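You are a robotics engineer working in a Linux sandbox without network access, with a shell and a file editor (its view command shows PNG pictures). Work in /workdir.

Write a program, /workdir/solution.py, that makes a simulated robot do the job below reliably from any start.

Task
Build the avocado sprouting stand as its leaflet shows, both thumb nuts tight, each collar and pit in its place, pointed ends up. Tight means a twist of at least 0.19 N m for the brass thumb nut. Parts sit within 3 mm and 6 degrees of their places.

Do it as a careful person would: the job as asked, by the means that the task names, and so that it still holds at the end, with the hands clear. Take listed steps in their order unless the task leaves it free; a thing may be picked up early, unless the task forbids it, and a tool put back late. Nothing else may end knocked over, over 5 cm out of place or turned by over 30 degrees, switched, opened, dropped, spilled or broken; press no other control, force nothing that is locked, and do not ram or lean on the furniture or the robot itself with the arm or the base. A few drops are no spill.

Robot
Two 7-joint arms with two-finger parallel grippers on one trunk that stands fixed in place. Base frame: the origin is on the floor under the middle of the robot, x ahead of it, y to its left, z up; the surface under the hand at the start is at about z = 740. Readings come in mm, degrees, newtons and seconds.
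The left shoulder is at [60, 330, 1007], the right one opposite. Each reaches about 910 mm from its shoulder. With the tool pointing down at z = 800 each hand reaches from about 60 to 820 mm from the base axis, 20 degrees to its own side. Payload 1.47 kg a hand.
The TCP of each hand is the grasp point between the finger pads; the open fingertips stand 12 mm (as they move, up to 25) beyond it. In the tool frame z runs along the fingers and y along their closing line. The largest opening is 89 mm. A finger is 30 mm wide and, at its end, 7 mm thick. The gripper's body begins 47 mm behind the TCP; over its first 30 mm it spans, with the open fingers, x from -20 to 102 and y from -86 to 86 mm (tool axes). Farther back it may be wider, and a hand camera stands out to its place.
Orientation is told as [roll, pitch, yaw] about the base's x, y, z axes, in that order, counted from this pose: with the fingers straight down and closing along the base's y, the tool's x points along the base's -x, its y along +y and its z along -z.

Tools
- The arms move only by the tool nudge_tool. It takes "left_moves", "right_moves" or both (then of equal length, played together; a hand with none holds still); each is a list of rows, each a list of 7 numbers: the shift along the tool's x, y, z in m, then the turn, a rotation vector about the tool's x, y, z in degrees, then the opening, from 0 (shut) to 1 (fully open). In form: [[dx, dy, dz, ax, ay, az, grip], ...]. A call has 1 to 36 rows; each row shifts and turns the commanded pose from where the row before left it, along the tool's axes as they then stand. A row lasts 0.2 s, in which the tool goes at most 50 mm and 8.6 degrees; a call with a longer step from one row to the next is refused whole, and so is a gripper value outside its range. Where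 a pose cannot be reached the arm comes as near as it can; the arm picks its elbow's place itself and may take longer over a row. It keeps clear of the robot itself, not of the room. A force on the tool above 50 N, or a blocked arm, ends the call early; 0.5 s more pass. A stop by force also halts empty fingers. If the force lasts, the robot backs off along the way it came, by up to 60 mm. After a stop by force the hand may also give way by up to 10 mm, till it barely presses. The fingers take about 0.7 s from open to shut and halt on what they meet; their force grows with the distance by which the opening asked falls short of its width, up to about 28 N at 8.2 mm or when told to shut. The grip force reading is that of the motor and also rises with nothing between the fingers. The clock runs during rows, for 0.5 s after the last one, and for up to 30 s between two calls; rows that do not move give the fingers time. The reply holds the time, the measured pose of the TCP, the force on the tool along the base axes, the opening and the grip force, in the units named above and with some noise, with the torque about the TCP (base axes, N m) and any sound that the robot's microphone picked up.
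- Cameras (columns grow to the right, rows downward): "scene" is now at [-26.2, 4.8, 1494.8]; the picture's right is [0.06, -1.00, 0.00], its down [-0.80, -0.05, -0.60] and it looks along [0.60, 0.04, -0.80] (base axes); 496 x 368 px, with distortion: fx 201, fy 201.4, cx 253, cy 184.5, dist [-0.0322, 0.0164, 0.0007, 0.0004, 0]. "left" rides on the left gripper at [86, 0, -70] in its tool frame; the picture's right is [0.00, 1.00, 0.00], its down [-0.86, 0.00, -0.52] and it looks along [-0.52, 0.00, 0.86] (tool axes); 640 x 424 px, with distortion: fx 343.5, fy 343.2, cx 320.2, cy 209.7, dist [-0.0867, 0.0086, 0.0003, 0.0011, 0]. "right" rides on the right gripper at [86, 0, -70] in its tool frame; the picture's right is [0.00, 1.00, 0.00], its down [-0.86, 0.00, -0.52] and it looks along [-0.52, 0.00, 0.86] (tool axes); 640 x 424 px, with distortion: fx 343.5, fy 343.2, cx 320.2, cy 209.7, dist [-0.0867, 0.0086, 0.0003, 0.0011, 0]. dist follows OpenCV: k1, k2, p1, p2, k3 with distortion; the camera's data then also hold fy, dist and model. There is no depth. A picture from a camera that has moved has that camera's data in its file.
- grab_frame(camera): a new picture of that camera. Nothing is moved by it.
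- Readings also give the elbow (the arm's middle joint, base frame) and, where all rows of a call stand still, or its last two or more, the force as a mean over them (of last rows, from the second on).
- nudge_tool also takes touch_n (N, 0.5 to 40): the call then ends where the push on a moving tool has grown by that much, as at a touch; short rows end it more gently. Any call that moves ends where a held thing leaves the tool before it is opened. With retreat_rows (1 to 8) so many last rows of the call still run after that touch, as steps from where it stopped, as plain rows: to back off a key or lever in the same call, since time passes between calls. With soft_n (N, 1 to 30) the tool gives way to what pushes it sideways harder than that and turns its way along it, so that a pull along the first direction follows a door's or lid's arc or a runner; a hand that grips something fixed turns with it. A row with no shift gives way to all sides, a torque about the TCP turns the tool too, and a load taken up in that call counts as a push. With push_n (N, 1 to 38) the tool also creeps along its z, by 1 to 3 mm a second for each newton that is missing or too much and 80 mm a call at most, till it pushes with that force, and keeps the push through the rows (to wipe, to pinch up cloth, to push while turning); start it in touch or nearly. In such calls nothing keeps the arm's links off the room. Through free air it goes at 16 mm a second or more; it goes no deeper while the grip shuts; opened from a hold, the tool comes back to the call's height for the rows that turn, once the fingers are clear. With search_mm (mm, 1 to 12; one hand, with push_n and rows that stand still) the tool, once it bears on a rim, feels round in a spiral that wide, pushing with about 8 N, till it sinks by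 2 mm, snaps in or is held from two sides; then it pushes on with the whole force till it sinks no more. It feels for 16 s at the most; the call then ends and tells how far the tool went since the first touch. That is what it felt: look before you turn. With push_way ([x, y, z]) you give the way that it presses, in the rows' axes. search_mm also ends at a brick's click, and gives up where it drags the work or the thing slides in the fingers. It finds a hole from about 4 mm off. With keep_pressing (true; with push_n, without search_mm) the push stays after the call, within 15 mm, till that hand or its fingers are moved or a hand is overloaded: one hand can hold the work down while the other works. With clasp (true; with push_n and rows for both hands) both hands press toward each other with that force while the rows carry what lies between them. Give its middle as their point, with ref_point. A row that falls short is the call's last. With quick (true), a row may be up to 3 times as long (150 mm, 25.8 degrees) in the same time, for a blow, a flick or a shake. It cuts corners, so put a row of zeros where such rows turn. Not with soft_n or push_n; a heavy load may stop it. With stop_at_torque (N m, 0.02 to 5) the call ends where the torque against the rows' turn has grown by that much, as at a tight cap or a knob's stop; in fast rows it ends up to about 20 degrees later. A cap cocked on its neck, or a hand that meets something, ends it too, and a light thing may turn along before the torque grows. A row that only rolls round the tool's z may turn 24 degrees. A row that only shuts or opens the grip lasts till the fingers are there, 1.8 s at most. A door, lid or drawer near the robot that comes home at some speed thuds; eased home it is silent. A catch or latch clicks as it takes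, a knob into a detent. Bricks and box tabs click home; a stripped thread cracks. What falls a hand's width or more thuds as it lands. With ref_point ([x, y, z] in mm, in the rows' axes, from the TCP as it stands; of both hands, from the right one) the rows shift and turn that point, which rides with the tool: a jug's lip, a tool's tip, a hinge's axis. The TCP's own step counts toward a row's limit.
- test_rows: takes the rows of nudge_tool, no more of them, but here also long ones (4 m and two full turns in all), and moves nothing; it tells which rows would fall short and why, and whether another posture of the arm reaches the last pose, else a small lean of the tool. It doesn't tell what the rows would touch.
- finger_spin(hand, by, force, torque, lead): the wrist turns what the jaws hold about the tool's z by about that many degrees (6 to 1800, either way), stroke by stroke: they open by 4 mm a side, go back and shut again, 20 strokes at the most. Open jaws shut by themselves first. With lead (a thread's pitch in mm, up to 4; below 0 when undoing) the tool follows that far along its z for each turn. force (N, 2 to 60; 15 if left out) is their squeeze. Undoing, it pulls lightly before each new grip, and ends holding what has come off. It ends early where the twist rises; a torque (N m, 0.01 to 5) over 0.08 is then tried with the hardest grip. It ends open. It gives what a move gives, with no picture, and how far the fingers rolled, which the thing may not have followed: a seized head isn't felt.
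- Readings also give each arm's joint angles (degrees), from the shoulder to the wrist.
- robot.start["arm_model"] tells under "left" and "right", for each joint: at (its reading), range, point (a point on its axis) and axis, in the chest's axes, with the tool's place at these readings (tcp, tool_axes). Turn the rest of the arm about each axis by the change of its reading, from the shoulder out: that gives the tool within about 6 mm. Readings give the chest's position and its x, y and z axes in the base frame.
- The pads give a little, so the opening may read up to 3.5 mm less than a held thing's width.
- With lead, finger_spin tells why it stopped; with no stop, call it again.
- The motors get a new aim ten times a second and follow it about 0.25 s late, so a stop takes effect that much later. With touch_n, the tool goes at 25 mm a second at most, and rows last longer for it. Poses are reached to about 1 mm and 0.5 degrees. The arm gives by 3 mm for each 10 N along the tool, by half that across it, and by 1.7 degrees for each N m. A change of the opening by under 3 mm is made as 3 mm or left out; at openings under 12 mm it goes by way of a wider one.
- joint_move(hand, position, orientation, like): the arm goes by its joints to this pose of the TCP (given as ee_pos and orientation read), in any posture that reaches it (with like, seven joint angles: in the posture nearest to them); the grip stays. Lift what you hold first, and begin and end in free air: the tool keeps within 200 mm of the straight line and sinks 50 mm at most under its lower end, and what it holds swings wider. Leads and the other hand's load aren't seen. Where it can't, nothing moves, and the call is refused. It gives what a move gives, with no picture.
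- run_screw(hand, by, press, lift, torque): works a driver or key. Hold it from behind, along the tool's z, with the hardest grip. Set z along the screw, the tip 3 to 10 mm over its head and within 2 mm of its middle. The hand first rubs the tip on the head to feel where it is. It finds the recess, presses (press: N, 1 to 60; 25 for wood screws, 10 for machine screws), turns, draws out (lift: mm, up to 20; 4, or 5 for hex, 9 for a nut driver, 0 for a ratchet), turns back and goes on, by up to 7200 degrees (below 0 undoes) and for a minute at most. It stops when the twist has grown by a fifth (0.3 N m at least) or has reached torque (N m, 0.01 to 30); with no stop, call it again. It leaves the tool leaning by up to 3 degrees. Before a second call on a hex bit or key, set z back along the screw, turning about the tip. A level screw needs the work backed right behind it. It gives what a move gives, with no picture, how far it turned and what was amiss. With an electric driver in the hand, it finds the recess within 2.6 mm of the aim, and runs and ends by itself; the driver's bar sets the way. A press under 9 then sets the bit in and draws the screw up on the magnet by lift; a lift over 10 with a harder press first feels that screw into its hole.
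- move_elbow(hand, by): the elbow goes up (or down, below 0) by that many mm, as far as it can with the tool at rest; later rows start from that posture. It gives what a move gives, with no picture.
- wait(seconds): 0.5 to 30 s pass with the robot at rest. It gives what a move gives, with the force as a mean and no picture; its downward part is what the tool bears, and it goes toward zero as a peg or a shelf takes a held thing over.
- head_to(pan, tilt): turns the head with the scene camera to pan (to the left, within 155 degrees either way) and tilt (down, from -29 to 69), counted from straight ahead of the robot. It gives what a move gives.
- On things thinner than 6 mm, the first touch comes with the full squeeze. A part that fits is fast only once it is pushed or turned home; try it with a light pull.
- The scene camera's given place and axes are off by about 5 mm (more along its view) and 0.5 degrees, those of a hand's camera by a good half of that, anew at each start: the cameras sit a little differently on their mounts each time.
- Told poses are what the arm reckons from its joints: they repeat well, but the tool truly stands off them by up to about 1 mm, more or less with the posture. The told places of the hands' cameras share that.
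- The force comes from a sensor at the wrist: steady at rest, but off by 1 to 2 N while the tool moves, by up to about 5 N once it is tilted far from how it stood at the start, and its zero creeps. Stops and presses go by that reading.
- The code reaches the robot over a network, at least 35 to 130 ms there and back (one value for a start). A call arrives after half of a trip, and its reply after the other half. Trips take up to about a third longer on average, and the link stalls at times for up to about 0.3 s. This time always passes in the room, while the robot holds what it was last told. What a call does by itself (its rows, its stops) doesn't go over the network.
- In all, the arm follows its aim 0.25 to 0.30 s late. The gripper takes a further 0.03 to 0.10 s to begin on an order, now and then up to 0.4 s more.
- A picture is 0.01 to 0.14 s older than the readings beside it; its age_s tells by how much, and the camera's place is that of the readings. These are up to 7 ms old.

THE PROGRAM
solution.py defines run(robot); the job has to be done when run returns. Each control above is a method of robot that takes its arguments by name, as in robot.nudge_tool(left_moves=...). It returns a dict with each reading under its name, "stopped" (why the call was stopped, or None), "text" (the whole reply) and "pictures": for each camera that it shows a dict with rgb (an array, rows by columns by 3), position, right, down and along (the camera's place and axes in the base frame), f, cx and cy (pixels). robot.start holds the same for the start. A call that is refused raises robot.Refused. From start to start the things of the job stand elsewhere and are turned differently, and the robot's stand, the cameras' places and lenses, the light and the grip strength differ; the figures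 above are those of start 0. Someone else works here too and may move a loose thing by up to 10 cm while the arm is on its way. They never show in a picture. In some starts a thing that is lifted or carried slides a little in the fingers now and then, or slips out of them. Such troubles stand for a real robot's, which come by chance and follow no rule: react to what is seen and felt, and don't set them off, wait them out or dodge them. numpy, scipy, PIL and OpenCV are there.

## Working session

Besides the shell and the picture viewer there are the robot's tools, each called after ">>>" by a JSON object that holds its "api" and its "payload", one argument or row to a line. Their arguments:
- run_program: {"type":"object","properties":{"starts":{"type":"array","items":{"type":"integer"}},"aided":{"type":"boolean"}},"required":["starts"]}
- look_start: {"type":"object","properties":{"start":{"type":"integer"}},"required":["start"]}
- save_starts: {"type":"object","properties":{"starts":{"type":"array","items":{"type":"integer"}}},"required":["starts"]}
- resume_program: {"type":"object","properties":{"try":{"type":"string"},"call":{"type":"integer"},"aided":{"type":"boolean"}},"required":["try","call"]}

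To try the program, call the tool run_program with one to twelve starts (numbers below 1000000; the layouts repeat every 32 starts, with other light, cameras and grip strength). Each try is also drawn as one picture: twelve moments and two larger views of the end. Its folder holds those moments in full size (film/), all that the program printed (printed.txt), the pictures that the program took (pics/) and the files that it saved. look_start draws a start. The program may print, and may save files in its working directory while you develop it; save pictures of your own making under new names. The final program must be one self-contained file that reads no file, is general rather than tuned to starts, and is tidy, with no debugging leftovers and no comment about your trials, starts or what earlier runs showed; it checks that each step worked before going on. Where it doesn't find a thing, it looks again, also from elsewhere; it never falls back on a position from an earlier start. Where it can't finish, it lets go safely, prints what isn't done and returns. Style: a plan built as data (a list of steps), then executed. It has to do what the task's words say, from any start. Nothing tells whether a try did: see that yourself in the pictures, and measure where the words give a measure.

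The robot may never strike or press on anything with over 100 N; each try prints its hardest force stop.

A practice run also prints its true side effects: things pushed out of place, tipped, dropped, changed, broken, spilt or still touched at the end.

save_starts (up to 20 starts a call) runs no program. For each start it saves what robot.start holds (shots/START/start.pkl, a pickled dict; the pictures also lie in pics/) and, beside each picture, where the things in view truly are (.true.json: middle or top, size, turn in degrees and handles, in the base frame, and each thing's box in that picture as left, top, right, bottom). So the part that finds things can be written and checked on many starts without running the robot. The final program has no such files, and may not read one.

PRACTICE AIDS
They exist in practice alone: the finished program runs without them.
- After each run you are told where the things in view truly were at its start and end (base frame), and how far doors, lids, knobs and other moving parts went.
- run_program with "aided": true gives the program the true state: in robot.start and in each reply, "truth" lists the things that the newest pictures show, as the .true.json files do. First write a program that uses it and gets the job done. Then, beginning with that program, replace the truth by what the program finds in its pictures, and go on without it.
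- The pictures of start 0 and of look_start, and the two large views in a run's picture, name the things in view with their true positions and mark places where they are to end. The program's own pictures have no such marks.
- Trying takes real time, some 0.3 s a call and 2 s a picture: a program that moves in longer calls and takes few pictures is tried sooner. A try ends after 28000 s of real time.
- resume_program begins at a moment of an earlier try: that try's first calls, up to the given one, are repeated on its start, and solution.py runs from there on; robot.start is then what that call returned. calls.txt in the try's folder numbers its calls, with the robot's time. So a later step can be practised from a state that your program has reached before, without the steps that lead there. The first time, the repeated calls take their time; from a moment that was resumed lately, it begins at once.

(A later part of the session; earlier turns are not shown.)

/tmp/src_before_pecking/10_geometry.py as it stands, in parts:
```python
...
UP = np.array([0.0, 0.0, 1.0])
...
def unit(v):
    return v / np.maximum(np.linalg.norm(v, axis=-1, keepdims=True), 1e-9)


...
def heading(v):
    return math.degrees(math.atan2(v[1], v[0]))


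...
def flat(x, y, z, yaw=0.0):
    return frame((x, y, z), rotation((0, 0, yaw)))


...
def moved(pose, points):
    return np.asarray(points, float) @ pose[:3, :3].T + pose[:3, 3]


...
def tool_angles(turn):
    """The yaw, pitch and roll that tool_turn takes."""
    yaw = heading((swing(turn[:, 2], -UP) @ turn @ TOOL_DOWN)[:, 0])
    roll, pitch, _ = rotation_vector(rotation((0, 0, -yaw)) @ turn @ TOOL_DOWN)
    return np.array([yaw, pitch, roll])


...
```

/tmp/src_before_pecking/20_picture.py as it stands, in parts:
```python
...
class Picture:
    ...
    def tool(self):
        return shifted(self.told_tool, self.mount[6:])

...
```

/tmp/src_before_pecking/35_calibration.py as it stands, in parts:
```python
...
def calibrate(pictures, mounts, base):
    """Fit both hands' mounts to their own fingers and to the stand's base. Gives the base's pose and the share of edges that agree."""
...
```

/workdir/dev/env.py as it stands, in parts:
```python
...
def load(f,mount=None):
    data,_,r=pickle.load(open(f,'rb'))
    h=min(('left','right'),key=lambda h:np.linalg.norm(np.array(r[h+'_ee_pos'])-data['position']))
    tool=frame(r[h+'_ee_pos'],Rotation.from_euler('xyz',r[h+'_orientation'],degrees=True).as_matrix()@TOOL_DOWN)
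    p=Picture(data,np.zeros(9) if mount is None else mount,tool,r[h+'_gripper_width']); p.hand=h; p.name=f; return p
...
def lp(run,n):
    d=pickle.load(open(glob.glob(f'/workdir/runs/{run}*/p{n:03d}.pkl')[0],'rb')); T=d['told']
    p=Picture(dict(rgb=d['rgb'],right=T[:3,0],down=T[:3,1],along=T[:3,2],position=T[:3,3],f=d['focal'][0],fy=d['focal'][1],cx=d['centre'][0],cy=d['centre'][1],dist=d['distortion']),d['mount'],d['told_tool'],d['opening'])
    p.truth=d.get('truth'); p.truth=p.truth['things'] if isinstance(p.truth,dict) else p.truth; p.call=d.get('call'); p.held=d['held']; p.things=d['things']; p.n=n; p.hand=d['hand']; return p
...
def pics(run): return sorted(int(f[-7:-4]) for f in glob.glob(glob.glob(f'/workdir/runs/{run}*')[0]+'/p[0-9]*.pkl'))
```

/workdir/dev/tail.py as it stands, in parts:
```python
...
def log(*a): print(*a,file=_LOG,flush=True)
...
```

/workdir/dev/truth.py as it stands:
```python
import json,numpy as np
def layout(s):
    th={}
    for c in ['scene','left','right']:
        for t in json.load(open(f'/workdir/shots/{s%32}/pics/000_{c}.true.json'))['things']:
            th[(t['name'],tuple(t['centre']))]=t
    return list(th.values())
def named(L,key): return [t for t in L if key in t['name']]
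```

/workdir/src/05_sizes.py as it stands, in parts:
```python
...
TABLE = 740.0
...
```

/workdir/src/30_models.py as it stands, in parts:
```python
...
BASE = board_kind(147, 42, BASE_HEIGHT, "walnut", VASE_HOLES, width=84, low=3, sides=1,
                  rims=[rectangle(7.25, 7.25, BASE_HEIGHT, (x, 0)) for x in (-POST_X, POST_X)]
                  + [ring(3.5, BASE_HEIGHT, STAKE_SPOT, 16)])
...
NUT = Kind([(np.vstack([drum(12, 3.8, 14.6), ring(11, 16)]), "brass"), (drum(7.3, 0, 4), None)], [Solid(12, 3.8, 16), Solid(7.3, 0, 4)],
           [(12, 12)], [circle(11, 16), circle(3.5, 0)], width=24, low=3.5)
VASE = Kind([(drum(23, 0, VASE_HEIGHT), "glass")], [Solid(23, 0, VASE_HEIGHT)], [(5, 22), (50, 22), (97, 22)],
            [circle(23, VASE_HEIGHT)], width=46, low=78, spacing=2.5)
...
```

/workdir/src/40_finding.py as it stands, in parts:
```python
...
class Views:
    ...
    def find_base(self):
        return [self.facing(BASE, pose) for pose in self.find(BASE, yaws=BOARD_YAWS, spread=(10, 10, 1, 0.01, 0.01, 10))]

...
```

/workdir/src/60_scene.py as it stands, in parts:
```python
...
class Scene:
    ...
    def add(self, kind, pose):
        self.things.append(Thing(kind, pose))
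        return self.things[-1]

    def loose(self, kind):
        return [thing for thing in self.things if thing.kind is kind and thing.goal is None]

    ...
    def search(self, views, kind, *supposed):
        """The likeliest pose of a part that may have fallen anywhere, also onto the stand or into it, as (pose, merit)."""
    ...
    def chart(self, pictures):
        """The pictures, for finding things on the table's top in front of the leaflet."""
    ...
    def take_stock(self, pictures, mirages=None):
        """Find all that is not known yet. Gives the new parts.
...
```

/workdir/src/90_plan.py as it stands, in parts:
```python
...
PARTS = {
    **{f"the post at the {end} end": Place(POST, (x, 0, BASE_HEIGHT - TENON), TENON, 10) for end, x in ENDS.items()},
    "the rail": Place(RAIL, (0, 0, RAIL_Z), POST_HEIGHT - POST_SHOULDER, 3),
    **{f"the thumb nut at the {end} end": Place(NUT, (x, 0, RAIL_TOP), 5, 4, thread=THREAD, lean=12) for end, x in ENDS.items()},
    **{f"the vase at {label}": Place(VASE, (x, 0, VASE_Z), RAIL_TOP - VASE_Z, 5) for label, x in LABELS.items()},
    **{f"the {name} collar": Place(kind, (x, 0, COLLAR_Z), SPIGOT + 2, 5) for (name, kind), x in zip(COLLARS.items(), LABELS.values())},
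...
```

```bash
cd /workdir; ls runs | grep 018; for s in 99 103 105; do ls runs/018_start$s 2>/dev/null | tr '\n' ' '; tail -n 3 runs/018_start$s/log.txt runs/018_start$s/printed.txt 2>/dev/null | cut -c1-200; done; free -m; dmesg 2>/dev/null | tail -5; cat /sys/fs/cgroup/memory.events /sys/fs/cgroup/memory.max /sys/fs/cgroup/memory.peak 2>/dev/null; df -h /workdir | tail -1; python dev/sum.py 018
```

```text
018_start101
018_start103
018_start104
018_start105
018_start107
018_start109
018_start110
018_start114
018_start118
018_start97
018_start98
018_start99
calls.txt film film.png log.txt p001.pkl p002.pkl p003.pkl p004.pkl p005.pkl p006.pkl p007.pkl p008.pkl p009.pkl p010.pkl p011.pkl p012.pkl p013.pkl p014.pkl p015.pkl p016.pkl pics printed.txt solution.py ==> runs/018_start99/log.txt <==
  #34 t64 l nudge_ n13  p[645.6  93.3 984.9] a[113.2  -0.2  -0.2] F[ 0.1 -0.1  0.3] w88.7  q[ 56  48 -62  66  40  88 -64]
  #36 t68 l nudge_ n13  p[645.8  93.4 984.7] a[-157.    -0.1   -0.2] F[0.1 0.6 0.4] w88.7  q[ 59  54 -73  65  50  93  22]
  #38 t71 l nudge_ n13  p[645.7  92.9 984.5] a[-67.1   0.    0. ] F[ 0.  -0.1  0.5] w88.7  q[ 61  60 -84  64  60  97 109]

==> runs/018_start99/printed.txt <==
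log.txt p001.pkl p002.pkl p003.pkl p004.pkl p005.pkl p006.pkl p007.pkl p008.pkl p009.pkl p010.pkl p011.pkl p012.pkl p013.pkl p014.pkl p015.pkl p016.pkl pics printed.txt solution.py ==> runs/018_start103/log.txt <==
  #34 t66 l nudge_ n13  p[580.6 -81.8 985.4] a[96.6  0.1  0. ] F[0.  0.3 0. ] w88.8  q[ 60  51 -49  50  36  91 -59]
  #36 t69 l nudge_ n13  p[581.1 -81.9 985.2] a[-173.7    0.2   -0. ] F[-0.1  0.1  0. ] w88.8  q[ 62  54 -58  49  44  94  29]
  #38 t72 l nudge_ n13  p[580.8 -82.4 984.5] a[-83.4   0.1  -0.1] F[-0.3 -0.1  0.3] w88.8  q[ 64  58 -67  48  52  96 117]

==> runs/018_start103/printed.txt <==
log.txt p001.pkl p002.pkl p003.pkl p004.pkl p005.pkl p006.pkl p007.pkl p008.pkl p009.pkl p010.pkl p011.pkl p012.pkl p013.pkl p014.pkl p015.pkl p016.pkl pics printed.txt r00.pkl solution.py ==> runs/018_start105/log.txt <==
  #38 t75 l nudge_ n13  p[648.9  40.7 984.9] a[-71.4  -0.    0.1] F[0.1 0.  0. ] w88.8  q[ 56  60 -76  53  57  98 114]
STOCK [('LEAFLET', 809, 41, 741), ('BASE', 646, 40, 740), ('RAIL', 424, -15, 757), ('POST', 469, 294, 745), ('POST', 488, 242, 745), ('HOLDER', 479, 268, 740), ('RACK', 747, -247, 740), ('bare', 747, 
STEP 0 the post at the NEW end t75.1 cpu 95

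==> runs/018_start105/printed.txt <==
               total        used        free      shared  buff/cache   available
Mem:            3987         401        2902          13         937        3586
Swap:              0           0           0
/dev/vda        252G  5.7G   76G   7% /
== 018_start97 L1 step14 END t1297 cpu 162 pics 140 The stand is built. 
   pecks POST1 VASE1 STAK1 
    4:relay NUT; 13:relay leafy; 13:sits2; 13:part does not sit right
    bare(-77,-2,874)t2 sprou(0,0,871)t2 leafy(76,2,893)t3 bambo(39,21,846)t0
== 018_start98 L2 step14 END t2763 cpu 289 pics 360 Stopped because the part is nowhere in sight. Not done: the  
   pecks POST5 NUT1 VASE1 VASE16! STAK16! STAK16! STAK16! STAK16! 
    4:relay NUT; 4:sits1; 13:sits2; 13:part does not sit right; 13:sits2; 13:part does not sit right; 14:part does not go into its place; 14:relay RACK; 14:fingers did not close on part; 14:fingers did not close on part; 14:fingers did not close on part; 14:part is nowhere in sight; 14:part is nowhere in sight; 14:part is nowhere in sight; 14:part is nowhere in sight; 14:part is nowhere in sight; 14:part is nowhere in sight; 14:part is nowhere in sight
    bare(-77,2,874)t2 sprou(0,0,871)t2 leafy(78,-1,893)t4
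== 018_start99 L3 stepNone   
   pecks  
    
== 018_start101 L5 step13 END t2152 cpu 270 pics 268 The stand is built. 
   pecks POST1 VASE1 VASE1 
    2:relay leafy; 2:part slipped out of fingers; 4:relay NUT; 4:fingers did not close on part; 4:relay NUT; 8:fingers did not close on part; 8:part is not where it was seen; 8:fingers met something on way down; 8:part is not where it was seen; 12:sits2; 12:part does not sit right; 13:sits2; 13:part does not sit right; 13:right hand did not get to its pose; 13:sits2; 13:part does not sit right; 13:sits2; 13:part does not sit right; 13:sits2; 13:part does not sit right; 14:right hand did not get to its pose; 14:sits1; 14:sits2; 14:part does not sit right; 13:sits2; 13:part does not sit right; 13:sits2; 13:part does not sit right
    bare(-78,0,874)t4 sprou(0,0,871)t2 leafy(78,-0,893)t2 bambo(38,21,846)t0
== 018_start103 L7 stepNone   
   pecks  
    
== 018_start104 L8 step14 END t1721 cpu 232 pics 191 The stand is built. 
   pecks VASE1 VASE2 STAK2 
    3:sits1; 4:relay NUT; 11:sits2; 11:part does not sit right; 12:sits2; 12:part does not sit right; 12:sits2; 12:part does not sit right; 13:relay leafy; 13:sits2; 13:part does not sit right; 13:sits2; 13:part does not sit right; 13:sits2; 13:part does not sit right; 13:sits2; 13:part does not sit right; 13:sits2; 13:part does not sit right; 14:sits1
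    bare(-77,1,874)t2 sprou(1,1,871)t3 leafy(79,-1,893)t1 bambo(39,22,846)t0
== 018_start105 L9 step0   
   pecks  
    
== 018_start107 L11 step14 END t1284 cpu 160 pics 143 The stand is built. 
   pecks POST3 VASE2 
    4:relay NUT; 11:sits2; 11:part does not sit right; 12:sits2; 12:part does not sit right; 12:sits2; 12:part does not sit right; 14:sits1
    bare(-78,0,874)t1 sprou(-1,1,871)t4 leafy(77,-0,893)t3 bambo(39,20,846)t0
== 018_start109 L13 step0   
   pecks  
    
== 018_start110 L14 step0   
   pecks  
    
== 018_start114 L18 stepNone   
   pecks  
    
== 018_start118 L22 stepNone   
   pecks  
    
```

```bash
cd /workdir
cat > /tmp/m.py <<'E'
import resource
exec(open('/workdir/dev/env.py').read())
rss=lambda t:print(t,resource.getrusage(0).ru_maxrss//1024,'MB %.1fs'%time.process_time())
rss('start'); r='018_start97'; st=pickle.load(open(f'runs/{r}/r00.pkl','rb')); P=[lp(r,n) for n in range(1,17)]; rss('pics')
S=Scene(list(PARTS.values())); b=S.chart(P[:8]).find_base()[0]; rss('base')
M=[np.zeros(9),np.zeros(9)]
for p in P: p.mount=M[p.hand=='right']
b,ag=calibrate(P[8:]+P[2:4]+P[6:8],M,flat(*b[:2,3],TABLE,heading(b[:,0]))); rss('cal')
S.base=S.add(BASE,b); S.take_stock(P); rss('stock')
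S.things.remove(S.loose(VASE)[0]); S.things.remove(S.loose(NUT)[0]); S.search(S.chart(P[:8]),VASE); rss('search')
E
python /tmp/m.py; for s in 97 98 101 104 107; do echo == $s; sed -n '/^STEP 11/,$p' runs/018_start$s/log.txt | grep -E '^(POISE|SITS (bare|spr|lea)|  MOVE (bare|spr|lea))' | python -c "
import sys,re
o=''
for l in sys.stdin:
    if 'MOVE' in l: m=re.findall(r'\[([^\]]*)\] c',l); o=l.split()[1][:4]+' '+('R' if 'right' in l else 'L')+' '+' > '.join(','.join(x.replace('.','').split()) for x in m)
    elif 'POISE' in l: o+=' | '+re.sub(r' +',' ',re.sub(r'seat \[.*?\] ','',l[6:].strip()))
    else: print(o,'|',re.sub(r' +',' ',l.split('tilt')[1].split('[6')[0].strip())); o='   '
"; done
```

```text
start 94 MB 0.7s
pics 165 MB 0.7s
base 291 MB 3.0s
cal 319 MB 9.8s
stock 511 MB 18.4s
search 541 MB 31.5s
== 97
bare R 6356,82,8525 > -149,10,-0 > -166,10,-0 | True [0.11, 0.04, 1.68] lean [ 0.1 -0.1] nominal [-0.3 -0.4] | 2.4 [-2.1 -1.2] TRUE t2
spro R 6338,34,8525 > 121,20,0 > -166,20,-0 | True [0.04, 0.02, 2.15] lean [ 0. -0.] nominal [0.6 0.4] | 2.2 [ 0.5 -2.1] TRUE t2
leaf R 6316,-737,8525 > 135,-33,-0 > -151,60,-0 | True [-0.03, 0.08, 1.44] lean [-0.1 -0.1] nominal [0.2 1. ] | 1.6 [-1.6 -0.3] TRUE t2
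leaf R 6316,-74,8525 > 119,-49,-2 > 103,-50,0 | True [0.04, -0.08, 1.81] lean [ 0. -0.1] nominal [0.1 1.7] | 5.9 [-0.4 5.9] TRUE t5
leaf R 6317,-739,8525 > 89,-44,-1 > 104,-50,0 | True [-0.05, -0.09, 1.1] lean [-0. -0.1] nominal [-0.5 1.6] | 3.0 [-0.9 2.9] TRUE t2
leaf R 6316,-738,8525 > 104,-47,-0 > 103,-50,0 | True [-0.08, 0.2, 1.59] lean [ 0.3 -0. ] nominal [-0.5 1.2] | 1.1 [ 0.2 -1.1] TRUE t2
    | 2.2 [-2.2 -0. ] TRUE t2
    | 2.6 [ 0.4 -2.5] TRUE t2
    | 3.1 [2.6 1.7] TRUE t3
== 98
bare R 6476,684,8524 > -157,10,-0 > -150,10,0 | True [0.15, 0.21, 1.86] lean [0.2 0. ] nominal [ 1.4 -0.4] | 1.2 [1.2 0.2] TRUE t2
spro R 6473,-101,8525 > 113,20,-0 > -150,20,0 | True [0.1, 0.07, 1.25] lean [-0. 0.1] nominal [0.2 0.7] | 0.7 [-0.6 -0.5] TRUE t2
leaf R 647,-881,8526 > -125,-34,-0 > -170,60,0 | True [-0.06, -0.22, 2.57] lean [-0.1 0. ] nominal [0.8 0.9] | 6.1
leaf L 6469,-884,8526 > 24,-44,2 > 30,-50,-0 | True [0.05, 0.12, 1.12] lean [0.1 0.1] nominal [0.7 1.6] | 0.9 [0.5 0.7] TRUE t1
leaf R 647,-881,8526 > 90,-49,1 > 105,-50,0 | True [-0.32, -0.11, 1.79] lean [ 0. -0.] nominal [0.4 2.9] | 5.8 [-2.4 5.3] TRUE t5
leaf R 6471,-871,8526 > 105,-44,-1 > 105,-50,0 | True [0.05, 0.04, 1.44] lean [-0.1 0.1] nominal [0.6 1.5] | 3.2 [ 0.6 -3.2] TRUE t4
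leaf R 6471,-873,8526 > 105,-53,-0 > 105,-50,0 | True [0.06, 0.09, 1.61] lean [ 0.1 -0.1] nominal [0.7 2.9] | 0.5 [-0.4 -0.3] TRUE t1
== 101
bare R 6309,788,8525 > -154,10,0 > -147,10,-0 | True [0.2, -0.07, 1.23] lean [0.2 0. ] nominal [-0.4 -0.3] | 3.8 [-3.8 0.1] TRUE t4
spro R 6339,14,8525 > 116,20,-0 > -147,20,-0 | True [-0.05, -0.1, 1.43] lean [ 0.3 -0.1] nominal [0.2 0.3] | 4.9 [-3.2 -3.7] TRUE t6
spro R 6342,1,8525 > -132,5,-0 > -148,-0,-0 | True [-0.06, -0.24, 0.89] lean [0.1 0.3] nominal [-0.3 -0.9] | 1.8 [ 0.4 -1.7] TRUE t2
leaf L 6379,-77,8525 > -135,-34,-0 > -157,60,-0 | True [-0.2, 0.08, 1.69] lean [0.2 0. ] nominal [1.4 0.5] | 3.0 [ 2.6 -1.6] TRUE t2
leaf L 6383,-765,8525 > 21,-48,3 > 33,-50,0 | True [-0.07, 0.12, 2.12] lean [0.3 0. ] nominal [1.2 0.7] | 11.4 [-8.7 -7.2] TRUE t11
leaf L 6384,-761,8525 > 33,-61,0 > 33,-50,0 | True [-0.06, -0.18, 1.41] lean [ 0.4 -0.1] nominal [1. 1.6] | 17.8 [13.6 11. ] TRUE t18
leaf L 6378,-771,8525 > 33,-32,-3 > 32,-50,0 | True [-0.22, -0.04, 1.45] lean [-0.1 -0.2] nominal [0.6 1.4] | 4.8 [-1.7 -4.5] TRUE t4
leaf R 6382,-764,8525 > 78,-55,-1 > 107,-50,0 | True [-0.08, 0.08, 2.34] lean [ 0.1 -0. ] nominal [ 0.1 -0.4] | 4.6 [ 1.3 -4.4] TRUE t4
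leaf R 6383,-766,8525 > 108,-55,-0 > 108,-50,0 | True [-0.02, -0.13, 3.15] lean [ 0.3 -0.2] nominal [-1.1 0.6] | 2.9 [-1.9 -2.2] TRUE t3
leaf R 6383,-765,8525 > 109,-51,-3 > 108,-50,0 | True [0.12, -0.15, 1.84] lean [ 0.4 -0.1] nominal [-1.4 0. ] | 2.3 [ 0.7 -2.2] TRUE t1
    | 3.8 [-3.8 0. ] TRUE t4
    | 2.3 [ 0.2 -2.3] TRUE t2
    | 14.1 [ 6. -12.6] TRUE t18
leaf R 6384,-757,8524 > 106,-69,5 > 108,-50,0 | False [1.03, -0.64, 8.95] lean [0.2 0. ] nominal [-0.6 0.8] | False [1.79, -1.77, 5.61] lean [-0.2 0.2] nominal [-0.6 0.8] | True [0.14, 0.14, 2.06] lean [-0. -0.] nominal [ 0.4 -1.9] | 22.7 [-11.8 18.7] TRUE t20
leaf R 6381,-77,8524 > 110,-31,-6 > 108,-50,0 | True [-0.08, -0.02, 1.32] lean [0.2 0. ] nominal [1. 1.] | 8.0 [ 0.6 -7.9] TRUE t6
leaf R 6378,-766,8524 > 93,-57,-1 > 107,-50,0 | True [-0.03, -0.19, 1.51] lean [ 0.1 -0. ] nominal [0.3 2. ] | 0.9 [-0.8 -0.4] TRUE t2
== 104
bare R 6607,606,8525 > -154,10,0 > -155,10,-0 | True [0.23, 0.1, 2.22] lean [0.3 0. ] nominal [ 0.3 -0. ] | 13.6 [ -4.2 -12.8] TRUE t13
bare L 6609,603,8525 > 70,-4,-1 > 160,10,0 | True [-0.08, 0.21, 0.78] lean [-0.1 -0. ] nominal [0.3 0.1] | 1.5 [-1.5 0.2] TRUE t2
spro R 6536,-175,8525 > 116,20,0 > -155,20,-0 | True [-0.04, 0.07, 1.87] lean [-0. -0.] nominal [ 1.2 -0.2] | 12.3 [-9.5 7.6] TRUE t14
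spro L 654,-172,8525 > 145,22,1 > 160,10,0 | True [-0.11, 0.27, 1.6] lean [0.2 0.2] nominal [0.4 0.6] | 5.5 [-3.9 -3.8] TRUE t6
spro R 6537,-177,8525 > -140,5,-0 > -140,-0,-0 | True [0.07, -0.15, 1.54] lean [0.2 0.2] nominal [ 0.4 -0.8] | 3.5 [2.5 2.4] TRUE t3
leaf R 6471,-949,8525 > -91,-34,-0 > -155,60,-0 | True [0.17, -0.25, 2.06] lean [0.3 0.3] nominal [ 0.1 -0.1] | 5.0 [ 4.9 -0.9] TRUE t5
leaf L 647,-951,8525 > 23,-46,3 > 25,-50,0 | True [0.19, 0.23, 1.75] lean [ 0.2 -0. ] nominal [0.5 0.5] | 4.2 [-2.5 -3.4] TRUE t5
leaf R 6466,-949,8525 > 86,-54,-2 > 100,-50,0 | True [-0.02, 0.1, 1.19] lean [0.2 0.1] nominal [-0.1 0.5] | 5.0 [ 2.8 -4.2] TRUE t6
leaf R 6467,-95,8525 > 114,-55,1 > 100,-50,0 | True [-0.06, -0.42, 1.18] lean [ 0.2 -0.1] nominal [-0.2 0.6] | 2.2 [ 1. -1.9] TRUE t3
leaf R 6467,-951,8525 > 115,-52,0 > 100,-50,0 | True [0.16, 0.11, 2.19] lean [ 0.3 -0.2] nominal [-0.4 0.6] | 18.3 [ 13.5 -11.9] TRUE t19
leaf R 6469,-951,8525 > -36,-22,2 > 100,-40,0 | False [-0.24, -0.61, -1.34] lean [ 0.1 -0. ] nominal [-0.4 -0. ] | False [-0.69, 0.82, 39.2] lean [0.1 0.1] nominal [-0.2 0.9] | True [-0.06, -0.06, 1.42] lean [ 0.2 -0.1] nominal [-0.2 0.6] | 9.8 [-0.2 9.7] TRUE t10
leaf R 6468,-95,8525 > 85,-40,-1 > 115,-50,0 | True [0.25, 0.02, 2.9] lean [0.4 0.4] nominal [-1. 0.7] | 8.7 [8.5 1.4] TRUE t9
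leaf L 6467,-953,8525 > 24,-42,2 > 25,-50,0 | True [-0.13, -0.04, 1.08] lean [ 0.1 -0.2] nominal [-0.1 1.4] | 0.6 [-0.6 0.1] TRUE t1
    | 1.4 [-1.4 -0.3] TRUE t2
    | 3.3 [2.5 2.2] TRUE t3
    | 0.8 [-0.7 0.5] TRUE t1
== 107
bare R 6463,1057,8525 > -153,10,0 > -150,10,-0 | True [0.21, -0.1, 1.15] lean [0.1 0. ] nominal [-0.3 -0.4] | 8.2 [-7.4 -3.4] TRUE t9
bare L 6464,1056,8525 > -165,-2,-1 > 135,-10,0 | True [-0.13, -0.03, 1.17] lean [ 0.2 -0.2] nominal [-0.6 -0.1] | 0.4 [0.3 0.1] TRUE t1
spro R 646,28,8525 > 117,20,-0 > -135,20,-0 | True [0.13, -0.06, 1.96] lean [0.1 0.1] nominal [0.7 1.2] | 19.5 [-18.7 4.2] TRUE t20
spro L 6461,279,8525 > 165,-1,-2 > 60,-20,0 | True [-0.12, 0.02, 1.32] lean [0.2 0.3] nominal [0.9 0.9] | 7.3 [-1.3 -7.2] TRUE t6
spro L 6461,276,8525 > 90,3,-1 > 165,10,0 | True [0.02, 0.21, 1.34] lean [ 0.2 -0.1] nominal [0.6 0.8] | 3.9 [-1.3 -3.7] TRUE t4
leaf L 6456,-507,8525 > 145,34,0 > 30,-60,0 | True [-0.22, -0.02, 2.52] lean [0. 0.] nominal [0.5 0.8] | 1.2 [ 1.1 -0.4] TRUE t1
leaf R 6457,-506,8525 > 104,-51,1 > 105,-50,0 | True [-0.32, -0.05, 1.33] lean [ 0.1 -0.1] nominal [-0.1 -0.6] | 0.8 [ 0.5 -0.6] TRUE t1
leaf R 6456,-503,8525 > 105,-51,0 > 104,-50,0 | True [-0.02, 0.17, 1.73] lean [ 0.2 -0.1] nominal [-0.8 -0.6] | 2.6 [ 1.3 -2.3] TRUE t3
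    | 1.5 [0.8 1.3] TRUE t1
    | 4.3 [-1.5 -4.1] TRUE t4
    | 2.6 [ 1.4 -2.2] TRUE t3
```

```bash
cd /workdir; cat > dev/t_held.py <<'E'
# t_held.py RUN name : true tilt of a pit at each picture
exec(open('/workdir/dev/env.py').read())
r,name=sys.argv[1:3]; o=''; last=None
for n in pics(r):
    d=pickle.load(open(glob.glob(f'/workdir/runs/{r}*/p{n:03d}.pkl')[0],'rb')); th=d['truth']; th=th['things'] if isinstance(th,dict) else th or []
    t=[t for t in th if t['name'].startswith(name) and 'tilt' in t]
    if t:
        held=d['held'] and d['held'][0]==name; cur=(held,t[0]['tilt'],tuple(t[0]['centre']))
        if cur!=last: o+=f" p{n}{'H' if held else ''}:{t[0]['tilt']}"
        last=cur
print(r,name,o)
E
for s in 104 107 101; do for n in bare sprouted leafy; do python dev/t_held.py 018_start$s $n; done; done; sed -n '/^STEP 12/,/^TROUBLE/p' runs/018_start107/log.txt | cut -c1-170 | head -40
```

```text
018_start104 bare  p1:0 p19:0 p21:0 p24:0 p26:0 p29:0 p31:0 p34:0 p36:0 p42:0 p44:0 p46:0 p48:0 p51:0 p53:0 p56:0 p58:0 p61:0 p63:0 p66:0 p68:0 p71:0 p73:0 p76:0 p78:0 p81H:0 p82H:1 p83:13 p90H:14 p91H:1 p92:2 p96:2 p98:2 p105:2 p107:2 p111:2 p113:2 p117:2 p119:2 p124:2 p126:2 p130:2 p132:2 p136:2 p138:2 p142:2 p144:2 p148:2 p150:2 p157:2 p161:2 p168:1 p169:2 p170:2 p174:2 p176:2 p180:2 p182:2
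018_start104 sprouted  p1:0 p19:0 p21:0 p24:0 p26:0 p29:0 p31:0 p34:0 p36:0 p42:0 p44:0 p46:0 p48:0 p51:0 p53:0 p56:0 p58:0 p61:0 p63:0 p66:0 p68:0 p71:0 p73:0 p76:0 p78:0 p81:0 p83:0 p90:0 p92:0 p96H:1 p97H:1 p98:14 p105H:14 p106H:4 p107:6 p111H:7 p112H:1 p113:3 p117:3 p119:3 p124:3 p126:3 p130:3 p132:3 p136:3 p138:3 p142:3 p144:3 p148:3 p150:3 p157:3 p161:3 p168:4 p169:3 p170:3 p174:3 p176:3 p180:3 p182:3
018_start104 leafy  p1:93 p19:93 p21:93 p24:93 p26:93 p29:93 p31:93 p34:93 p36:93 p42:93 p44:93 p46:93 p48:93 p51:93 p53:93 p56:93 p58:93 p61:93 p63:93 p66:93 p68:93 p71:93 p73:93 p76:93 p78:93 p81:93 p83:93 p90:93 p92:93 p96:93 p98:93 p105:93 p107:93 p111:93 p113:93 p117H:93 p118H:89 p119:93 p124H:93 p125H:2 p126:5 p130H:5 p131H:2 p132:5 p136H:5 p137H:2 p138:6 p142H:6 p143H:3 p144:3 p148H:4 p149H:1 p150:19 p157H:20 p158H:3 p159H:9 p160H:10 p161:10 p168H:2 p169H:8 p170:9 p174H:9 p175H:1 p176:1 p180:1 p182:1
018_start107 bare  p1:0 p19:0 p21:0 p24:0 p26:0 p29:0 p31:0 p34:0 p36:0 p39:0 p45:0 p48:0 p50:0 p53:0 p55:0 p58:0 p60:0 p68:0 p70:0 p74:0 p75:0 p78H:0 p79H:1 p80:9 p84H:8 p85H:0 p86:1 p90:1 p92:1 p99:1 p101:1 p108:1 p110:1 p114:1 p116:1 p120:1 p122:1 p126:1 p128:1 p132:1 p134:1
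018_start107 sprouted  p1:0 p19:0 p21:0 p24:0 p26:0 p29:0 p31:0 p34:0 p36:0 p39:0 p66:0 p69:0 p70:0 p74:0 p75:0 p78:0 p81:0 p90H:1 p91H:1 p92:20 p99H:20 p100H:4 p101:6 p108H:7 p109H:1 p110:4 p114:4 p116:4 p120:4 p122:4 p126:4 p128:4 p132:4 p134:4
018_start107 leafy  p1:93 p19:93 p21:93 p24:93 p26:93 p29:93 p31:93 p34:93 p36:93 p39:93 p41:93 p43:93 p45:93 p48:93 p50:93 p53:93 p55:93 p58:93 p60:93 p63:93 p65:93 p68:93 p70:93 p73:93 p75:93 p78:93 p80:93 p84:93 p86:93 p90:93 p92:93 p99:93 p101:93 p108:93 p110:93 p114H:93 p115H:3 p116:1 p120H:1 p121H:1 p122:1 p126H:1 p127H:0 p128:3 p132:3 p134:3
018_start101 bare  p1:0 p19:0 p21:0 p24:0 p26:0 p29:0 p31:0 p36:0 p37:0 p50:0 p52:0 p55:0 p57:0 p73:0 p75:0 p77:0 p79:0 p82:0 p84:0 p87:0 p89:0 p92:0 p94:0 p146:0 p148:0 p151:0 p153:0 p156:0 p158:0 p161H:2 p162H:2 p163:4 p167:4 p169:4 p173:4 p175:4 p179:4 p181:4 p185:4 p187:4 p194:4 p196:4 p204:4 p206:4 p210:4 p212:4 p216:4 p218:4 p222:4 p224:4 p228:4 p230:4 p245:4 p249:4 p256:4 p258:4 p265:4 p267:4
018_start101 sprouted  p1:0 p19:0 p21:0 p24:0 p26:0 p29:0 p31:0 p36:0 p37:0 p50:0 p52:0 p55:0 p57:0 p73:0 p75:0 p77:0 p79:0 p82:0 p84:0 p87:0 p89:0 p92:0 p94:0 p146:0 p148:0 p151:0 p153:0 p156:0 p158:0 p161:0 p163:0 p167H:1 p168H:1 p169:6 p173H:7 p174H:1 p175:2 p179:2 p181:2 p185:2 p187:2 p194:2 p196:2 p204:2 p206:2 p210:2 p212:2 p216:2 p218:2 p222:2 p224:2 p228:2 p230:2 p245:2 p249:2 p256:2 p258:2 p265:2 p267:2
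018_start101 leafy  p1:89 p19:89 p21:89 p24:89 p26:89 p29H:89 p30H:89 p31:93 p36:93 p37:93 p50:93 p52:93 p55:93 p57:93 p73:93 p75:93 p77:93 p79:93 p82:93 p84:93 p87:93 p89:93 p92:93 p94:93 p146:93 p148:93 p151:93 p153:93 p156:93 p158:93 p161:93 p163:93 p167:93 p169:93 p173:93 p175:93 p179H:93 p180H:1 p181:2 p185H:2 p186H:1 p187:11 p194H:11 p195H:3 p196:19 p197:18 p204H:19 p205H:6 p206:4 p210H:4 p211H:1 p212:4 p216H:5 p217H:1 p218:3 p222H:3 p223H:1 p224:1 p226:18 p228:18 p230:18 p245H:18 p246H:5 p247H:5 p248H:6 p249:20 p256H:20 p257H:11 p258:6 p265H:6 p266H:1 p267:2
STEP 12 the sprouted pit t828.6 cpu 115
  MOVE sprouted [ 721.7 -348.3  787.2] right final=True to [646.   28.  852.5] cost 33 [117.  20.  -0.] c16 [-135.   20.   -0.] c17
  #288 t834 l nudge_ n16  p[ 339.1  469.3 1070.4] a[-160.3   15.2   -0.1] F[0.  0.3 0.1] w88.3  q[ 20 -56 -30 140 -30  78  22]
  #289 t839 r nudge_ n15  p[ 725.  -352.1  882. ] a[116.9  19.7   0. ] F[0.6 0.1 0.1] w57.5  q[  6  37  -4  82 -20  54  77]
    study sprouted p[88] ag1.96 at[ 721.9 -347.7  787.2] d[0.2 0.6 0. ] r[-0. -0. -0.]
  #291 t842 r nudge_ n1  p[ 724.4 -351.8  866.2] a[116.4  20.2   0.1] F[0.6 0.  0. ] w57.5  
  #292 t844 r nudge_ n1 {'touch_n': 6} p[ 724.  -352.   826.1] a[116.4  20.2   0.1] F[0.5 0.  0. ] w57.5  
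    study sprouted p[89] ag1.82 at[ 721.7 -347.1  787.2] d[-0.3  0.6  0. ] r[ 0. -0.  0.]
  #294 t847 r nudge_ n2  p[ 724.1 -352.   826.9] a[116.8  19.9  -0.1] F[ 0.9 -1.9  0.7] w34.8  
    hold p90 (1.5, 0.05, 0.05) ag0.90 [-0.7 -0.  -0.  -0.   0.  -0. ]
    hold p90 (0.05, 5, 3) ag1.00 [ 0.  -0.  -0.9  0.   3.1  0. ]
  #296 t849 r nudge_ n4  p[ 723.5 -351.5  868.5] a[116.8  19.7  -0.1] F[ 0.6 -0.2 -0.6] w34.8  
  #297 t854 r nudge_ n19  p[650.3  32.8 942.3] a[-135.1   19.9   -0.1] F[-0.3 -0.3  0. ] w34.8  q[ 12  34  25  84 -12  46  -8]
    hold p91 (0.05, 5, 3) ag1.00 [ 0.  -0.  -0.9  0.   3.2 -0. ]
    hold p91 (4, 5, 6) ag1.00 [ 0.5 -0.  -1.3  0.   1.9 -0. ]
    meas STAND p[91] ag0.93 at[645.6  27.4 740. ] d[-0.1 -0.5  0. ] r[-0.   0.  -0.1]
  #299 t856 r nudge_ n1  p[651.3  32.3 941.9] a[-135.2   19.8   -0.1] F[-0.5 -0.2 -0.4] w34.8  
  #300 t859 r nudge_ n11 {'touch_n': 4} p[651.3  33.  898.9] a[-135.2   19.8   -0.1] F[-0.4 -0.1  0. ] w34.8  q[ 12  36  24  87 -13  40  -7]
  #301 t860 r nudge_ n3  p[650.4  33.3 893.9] a[-135.2   19.8   -0.1] F[-0.4 -0.2  0. ] w34.8  
  #302 t862 r nudge_ n3  p[651.1  32.8 894.1] a[-135.2   19.8   -0.1] F[-0.5 -0.3  0.1] w34.8  
POISE True [0.13, -0.06, 1.96] lean [0.1 0.1] seat [646.5  28.6 852.5] nominal [0.7 1.2]
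  #303 t864 r nudge_ n2  p[651.3  32.7 894.2] a[-135.2   19.9   -0.1] F[-0.4 -0.4  0.2] w57.2  
  #304 t865 r nudge_ n3  p[651.2  32.4 949.1] a[-135.2   19.9   -0.1] F[-0.4 -0.1 -0.2] w57.2  
  #305 t869 r nudge_ n15  p[647.1  28.1 922.9] a[-38.7 -20.    0.1] F[ 0.2 -0.3  0.4] w88.8  q[ 21  46  29  64 -42  74 -88]
  #307 t877 r nudge_ n32  p[646.5  28.9 921.1] a[101.7 -20.1   0.2] F[-0.7 -0.1 -0.1] w88.8  q[21 44  8 65 16 68 99]
    meas STAND p[92, 93] ag0.76 at[645.8  27.9 740. ] d[ 0.2  0.5 -0. ] r[ 0.  -0.  -0.1]
    study sprouted p[92, 93] ag1.96 at[652.   27.4 854.1] d[ 5.4 -1.3  1.6] r[ -4.3 -19.1   0. ]
SITS sprouted False 2 [ 6.  -0.5  1.6] tilt 19.5 [-18.7   4.2] TRUE t20 [646.0, 29.0, 871.0]
TROUBLE the part does not sit right
```

```bash
cd /workdir; cat > dev/t_miss.py <<'E'
# t_miss.py RUN.. : believed vs true pit at the hover picture, and the tilt that followed
exec(open('/workdir/dev/env.py').read())
import re
MID={'bare':21.3,'sprouted':18.7,'leafy':40.5}; COL={'bare':'white','sprouted':'teal','leafy':'yellow'}
for d in sorted(sum((glob.glob(f'/workdir/runs/{a}*') for a in sys.argv[1:]),[])):
    r=os.path.basename(d); L=open(d+'/log.txt').read().split('\n')
    for i,l in enumerate(L):
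        if l.startswith('POISE True'):
            n=int(re.findall(r'hold p(\d+)','\n'.join(L[i-40:i]))[-1]); p=lp(r,n); name,hold=p.held
            s=next((x for x in L[i:i+14] if x.startswith('SITS')),None)
            if not s or 'TRUE' not in s: continue
            t=[t for t in p.truth if t['name'].startswith(name)]; c=[t for t in p.truth if t['name'].startswith(COL[name])]
            if not t or not c: continue
            seat=np.array(re.search(r'seat \[(.*?)\]',l)[1].split(),float); T=p.tool@hold
            e=np.array(t[0]['centre'])-moved(T,(0,0,MID[name])); f=np.array(c[0]['centre'][:2])-seat[:2]
            lean=np.array(re.search(r'tilt [\d.]+ \[(.*?)\]',s)[1].split(),float); R=np.array([unit(np.cross(p.tool[:3,1],UP))[:2],unit(p.tool[:2,1])])
            F=[x for x in L[i-1:i+3] if x.startswith('  #')]
            print(r[4:],name[:4],'p%d'%n,p.hand[0],'pitch %3.0f'%tool_angles(p.tool[:3,:3])[1],'miss(x,y)',(R@(e[:2]-f)).round(1),'dz %.1f'%(e[2]+float(re.search(r', ([-\d.]+)\]',l)[1])),'t',t[0]['tilt'],'lean',(R@lean).round(0),re.search(r'TRUE (t\d+)',s)[1],'w',re.search(r'w([\d.]+)',F[0])[1])
E
python dev/t_miss.py 018
```

```text
start101 bare p162 r pitch  10 miss(x,y) [-0.3 -0.1] dz 0.9 t 2 lean [ 3. -2.] t4 w 34.8
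start101 spro p168 r pitch  20 miss(x,y) [-0.3 -0.4] dz 2.0 t 1 lean [5. 1.] t6 w 34.8
start101 spro p174 r pitch  -1 miss(x,y) [-0.1  0.8] dz 0.1 t 1 lean [1. 2.] t2 w 34.8
start101 leaf p180 l pitch  60 miss(x,y) [1.8 2.4] dz 2.4 t 1 lean [-2.  2.] t2 w 34.8
start101 leaf p186 l pitch -50 miss(x,y) [ 0.1 -2.3] dz 1.7 t 1 lean [-11.  -1.] t11 w 34.8
start101 leaf p195 l pitch -50 miss(x,y) [-2.6 -2.8] dz 1.3 t 3 lean [17.  2.] t18 w 34.8
start101 leaf p205 l pitch -51 miss(x,y) [-3.5 -1.7] dz 1.4 t 6 lean [-4. -3.] t4 w 34.8
start101 leaf p211 r pitch -51 miss(x,y) [ 1.3 -1. ] dz 1.2 t 1 lean [-5.  0.] t4 w 34.8
start101 leaf p217 r pitch -51 miss(x,y) [-0.2 -0.8] dz 1.3 t 1 lean [-1.  2.] t3 w 34.8
start101 leaf p223 r pitch -51 miss(x,y) [-0.3 -2.2] dz 0.1 t 1 lean [-2. -0.] t1 w 34.8
start101 leaf p248 r pitch -50 miss(x,y) [0.8 3.4] dz 2.5 t 6 lean [21.  6.] t20 w 34.8
start101 leaf p257 r pitch -51 miss(x,y) [-4.4  0.6] dz 0.7 t 11 lean [-8.  2.] t6 w 34.8
start101 leaf p266 r pitch -52 miss(x,y) [-2.6  0.9] dz -0.1 t 1 lean [-0.  1.] t2 w 34.8
start104 bare p82 r pitch  10 miss(x,y) [-1.2  0.2] dz 2.0 t 1 lean [ 9. 10.] t13 w 34.7
start104 bare p91 l pitch  10 miss(x,y) [-0.7 -1.3] dz 0.6 t 1 lean [1. 0.] t2 w 34.7
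start104 spro p97 r pitch  20 miss(x,y) [-1.   0.1] dz 3.3 t 1 lean [  5. -11.] t14 w 34.7
start104 spro p106 l pitch   9 miss(x,y) [-0.1 -0.4] dz 1.4 t 4 lean [2. 5.] t6 w 34.7
start104 spro p112 r pitch  -2 miss(x,y) [-0.5 -0.2] dz 0.8 t 1 lean [-3. -0.] t3 w 34.7
start104 leaf p125 r pitch  61 miss(x,y) [ 0.5 -1.4] dz 2.5 t 2 lean [-4.  3.] t5 w 34.7
start104 leaf p131 l pitch -50 miss(x,y) [1.4 1.6] dz 2.1 t 2 lean [-4. -2.] t5 w 34.7
start104 leaf p137 r pitch -51 miss(x,y) [-0.   0.3] dz 0.2 t 2 lean [-5. -2.] t6 w 34.7
start104 leaf p143 r pitch -52 miss(x,y) [-0.5 -0.6] dz -0.8 t 3 lean [-2. -1.] t3 w 34.7
start104 leaf p149 r pitch -50 miss(x,y) [ 3.5 -1.7] dz 2.4 t 1 lean [-14. -11.] t19 w 34.7
start104 leaf p160 r pitch -35 miss(x,y) [3.8 3. ] dz 0.9 t 10 lean [10. -2.] t10 w 34.7
start104 leaf p169 r pitch -50 miss(x,y) [-7.3  1. ] dz 13.2 t 8 lean [-2. -8.] t9 w 34.7
start104 leaf p175 l pitch -51 miss(x,y) [-1.8 -1.6] dz 0.6 t 1 lean [-1.  0.] t1 w 34.7
start107 bare p79 r pitch  10 miss(x,y) [-1.5 -0. ] dz 1.6 t 1 lean [ 8. -1.] t9 w 34.8
start107 bare p85 l pitch  -9 miss(x,y) [0.8 0.4] dz -0.4 t 0 lean [-0. -0.] t1 w 34.8
start107 spro p91 r pitch  20 miss(x,y) [-0.9  0.1] dz 3.1 t 1 lean [ 10. -16.] t20 w 34.8
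start107 spro p100 l pitch -21 miss(x,y) [0.3 0.2] dz 0.4 t 4 lean [-7. -2.] t6 w 34.8
start107 spro p109 l pitch   9 miss(x,y) [-0.2  0.2] dz 0.7 t 1 lean [0. 4.] t4 w 34.8
start107 leaf p115 l pitch -58 miss(x,y) [0.6 2.3] dz 3.3 t 3 lean [ 1. -1.] t1 w 34.8
start107 leaf p121 r pitch -50 miss(x,y) [ 2.  -0.8] dz 0.3 t 1 lean [-1. -0.] t1 w 34.8
start107 leaf p127 r pitch -50 miss(x,y) [ 3.  -0.5] dz 1.0 t 0 lean [-3. -1.] t3 w 34.8
start97 bare p90 r pitch  10 miss(x,y) [-1.1 -0.7] dz 1.7 t 0 lean [2. 1.] t2 w 34.6
start97 spro p96 r pitch  20 miss(x,y) [-0.7 -0.6] dz 1.9 t 1 lean [0. 2.] t2 w 34.6
start97 leaf p109 r pitch  60 miss(x,y) [-1.  -2.5] dz 2.4 t 1 lean [ 2. -0.] t2 w 34.6
start97 leaf p115 r pitch -50 miss(x,y) [ 3.7 -1.2] dz 2.3 t 0 lean [ 6. -1.] t5 w 34.6
start97 leaf p121 r pitch -51 miss(x,y) [-0.1 -1.1] dz 0.6 t 3 lean [3. 0.] t2 w 34.6
start97 leaf p127 r pitch -52 miss(x,y) [-0.3 -0.6] dz 0.9 t 3 lean [-1.  0.] t2 w 34.6
start98 bare p83 r pitch  10 miss(x,y) [0.9 0.3] dz 0.5 t 0 lean [-1.  0.] t2 w 34.9
start98 spro p89 r pitch  20 miss(x,y) [-0.3  0.4] dz 1.7 t 1 lean [1. 0.] t2 w 34.9
start98 leaf p95 r pitch  60 miss(x,y) [ 0.8 -0.6] dz 4.0 t 7 lean [-6.  0.] t7 w 34.9
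start98 leaf p101 l pitch -51 miss(x,y) [-4.1  1. ] dz 0.4 t 2 lean [1. 0.] t1 w 34.9
start98 leaf p107 r pitch -50 miss(x,y) [-1.5  2.1] dz 1.9 t 2 lean [6. 1.] t5 w 34.9
start98 leaf p113 r pitch -51 miss(x,y) [1.1 1.3] dz 0.5 t 2 lean [-3.  0.] t4 w 34.9
start98 leaf p119 r pitch -51 miss(x,y) [-0.3  1.5] dz 0.2 t 2 lean [-0.  0.] t1 w 34.9
```

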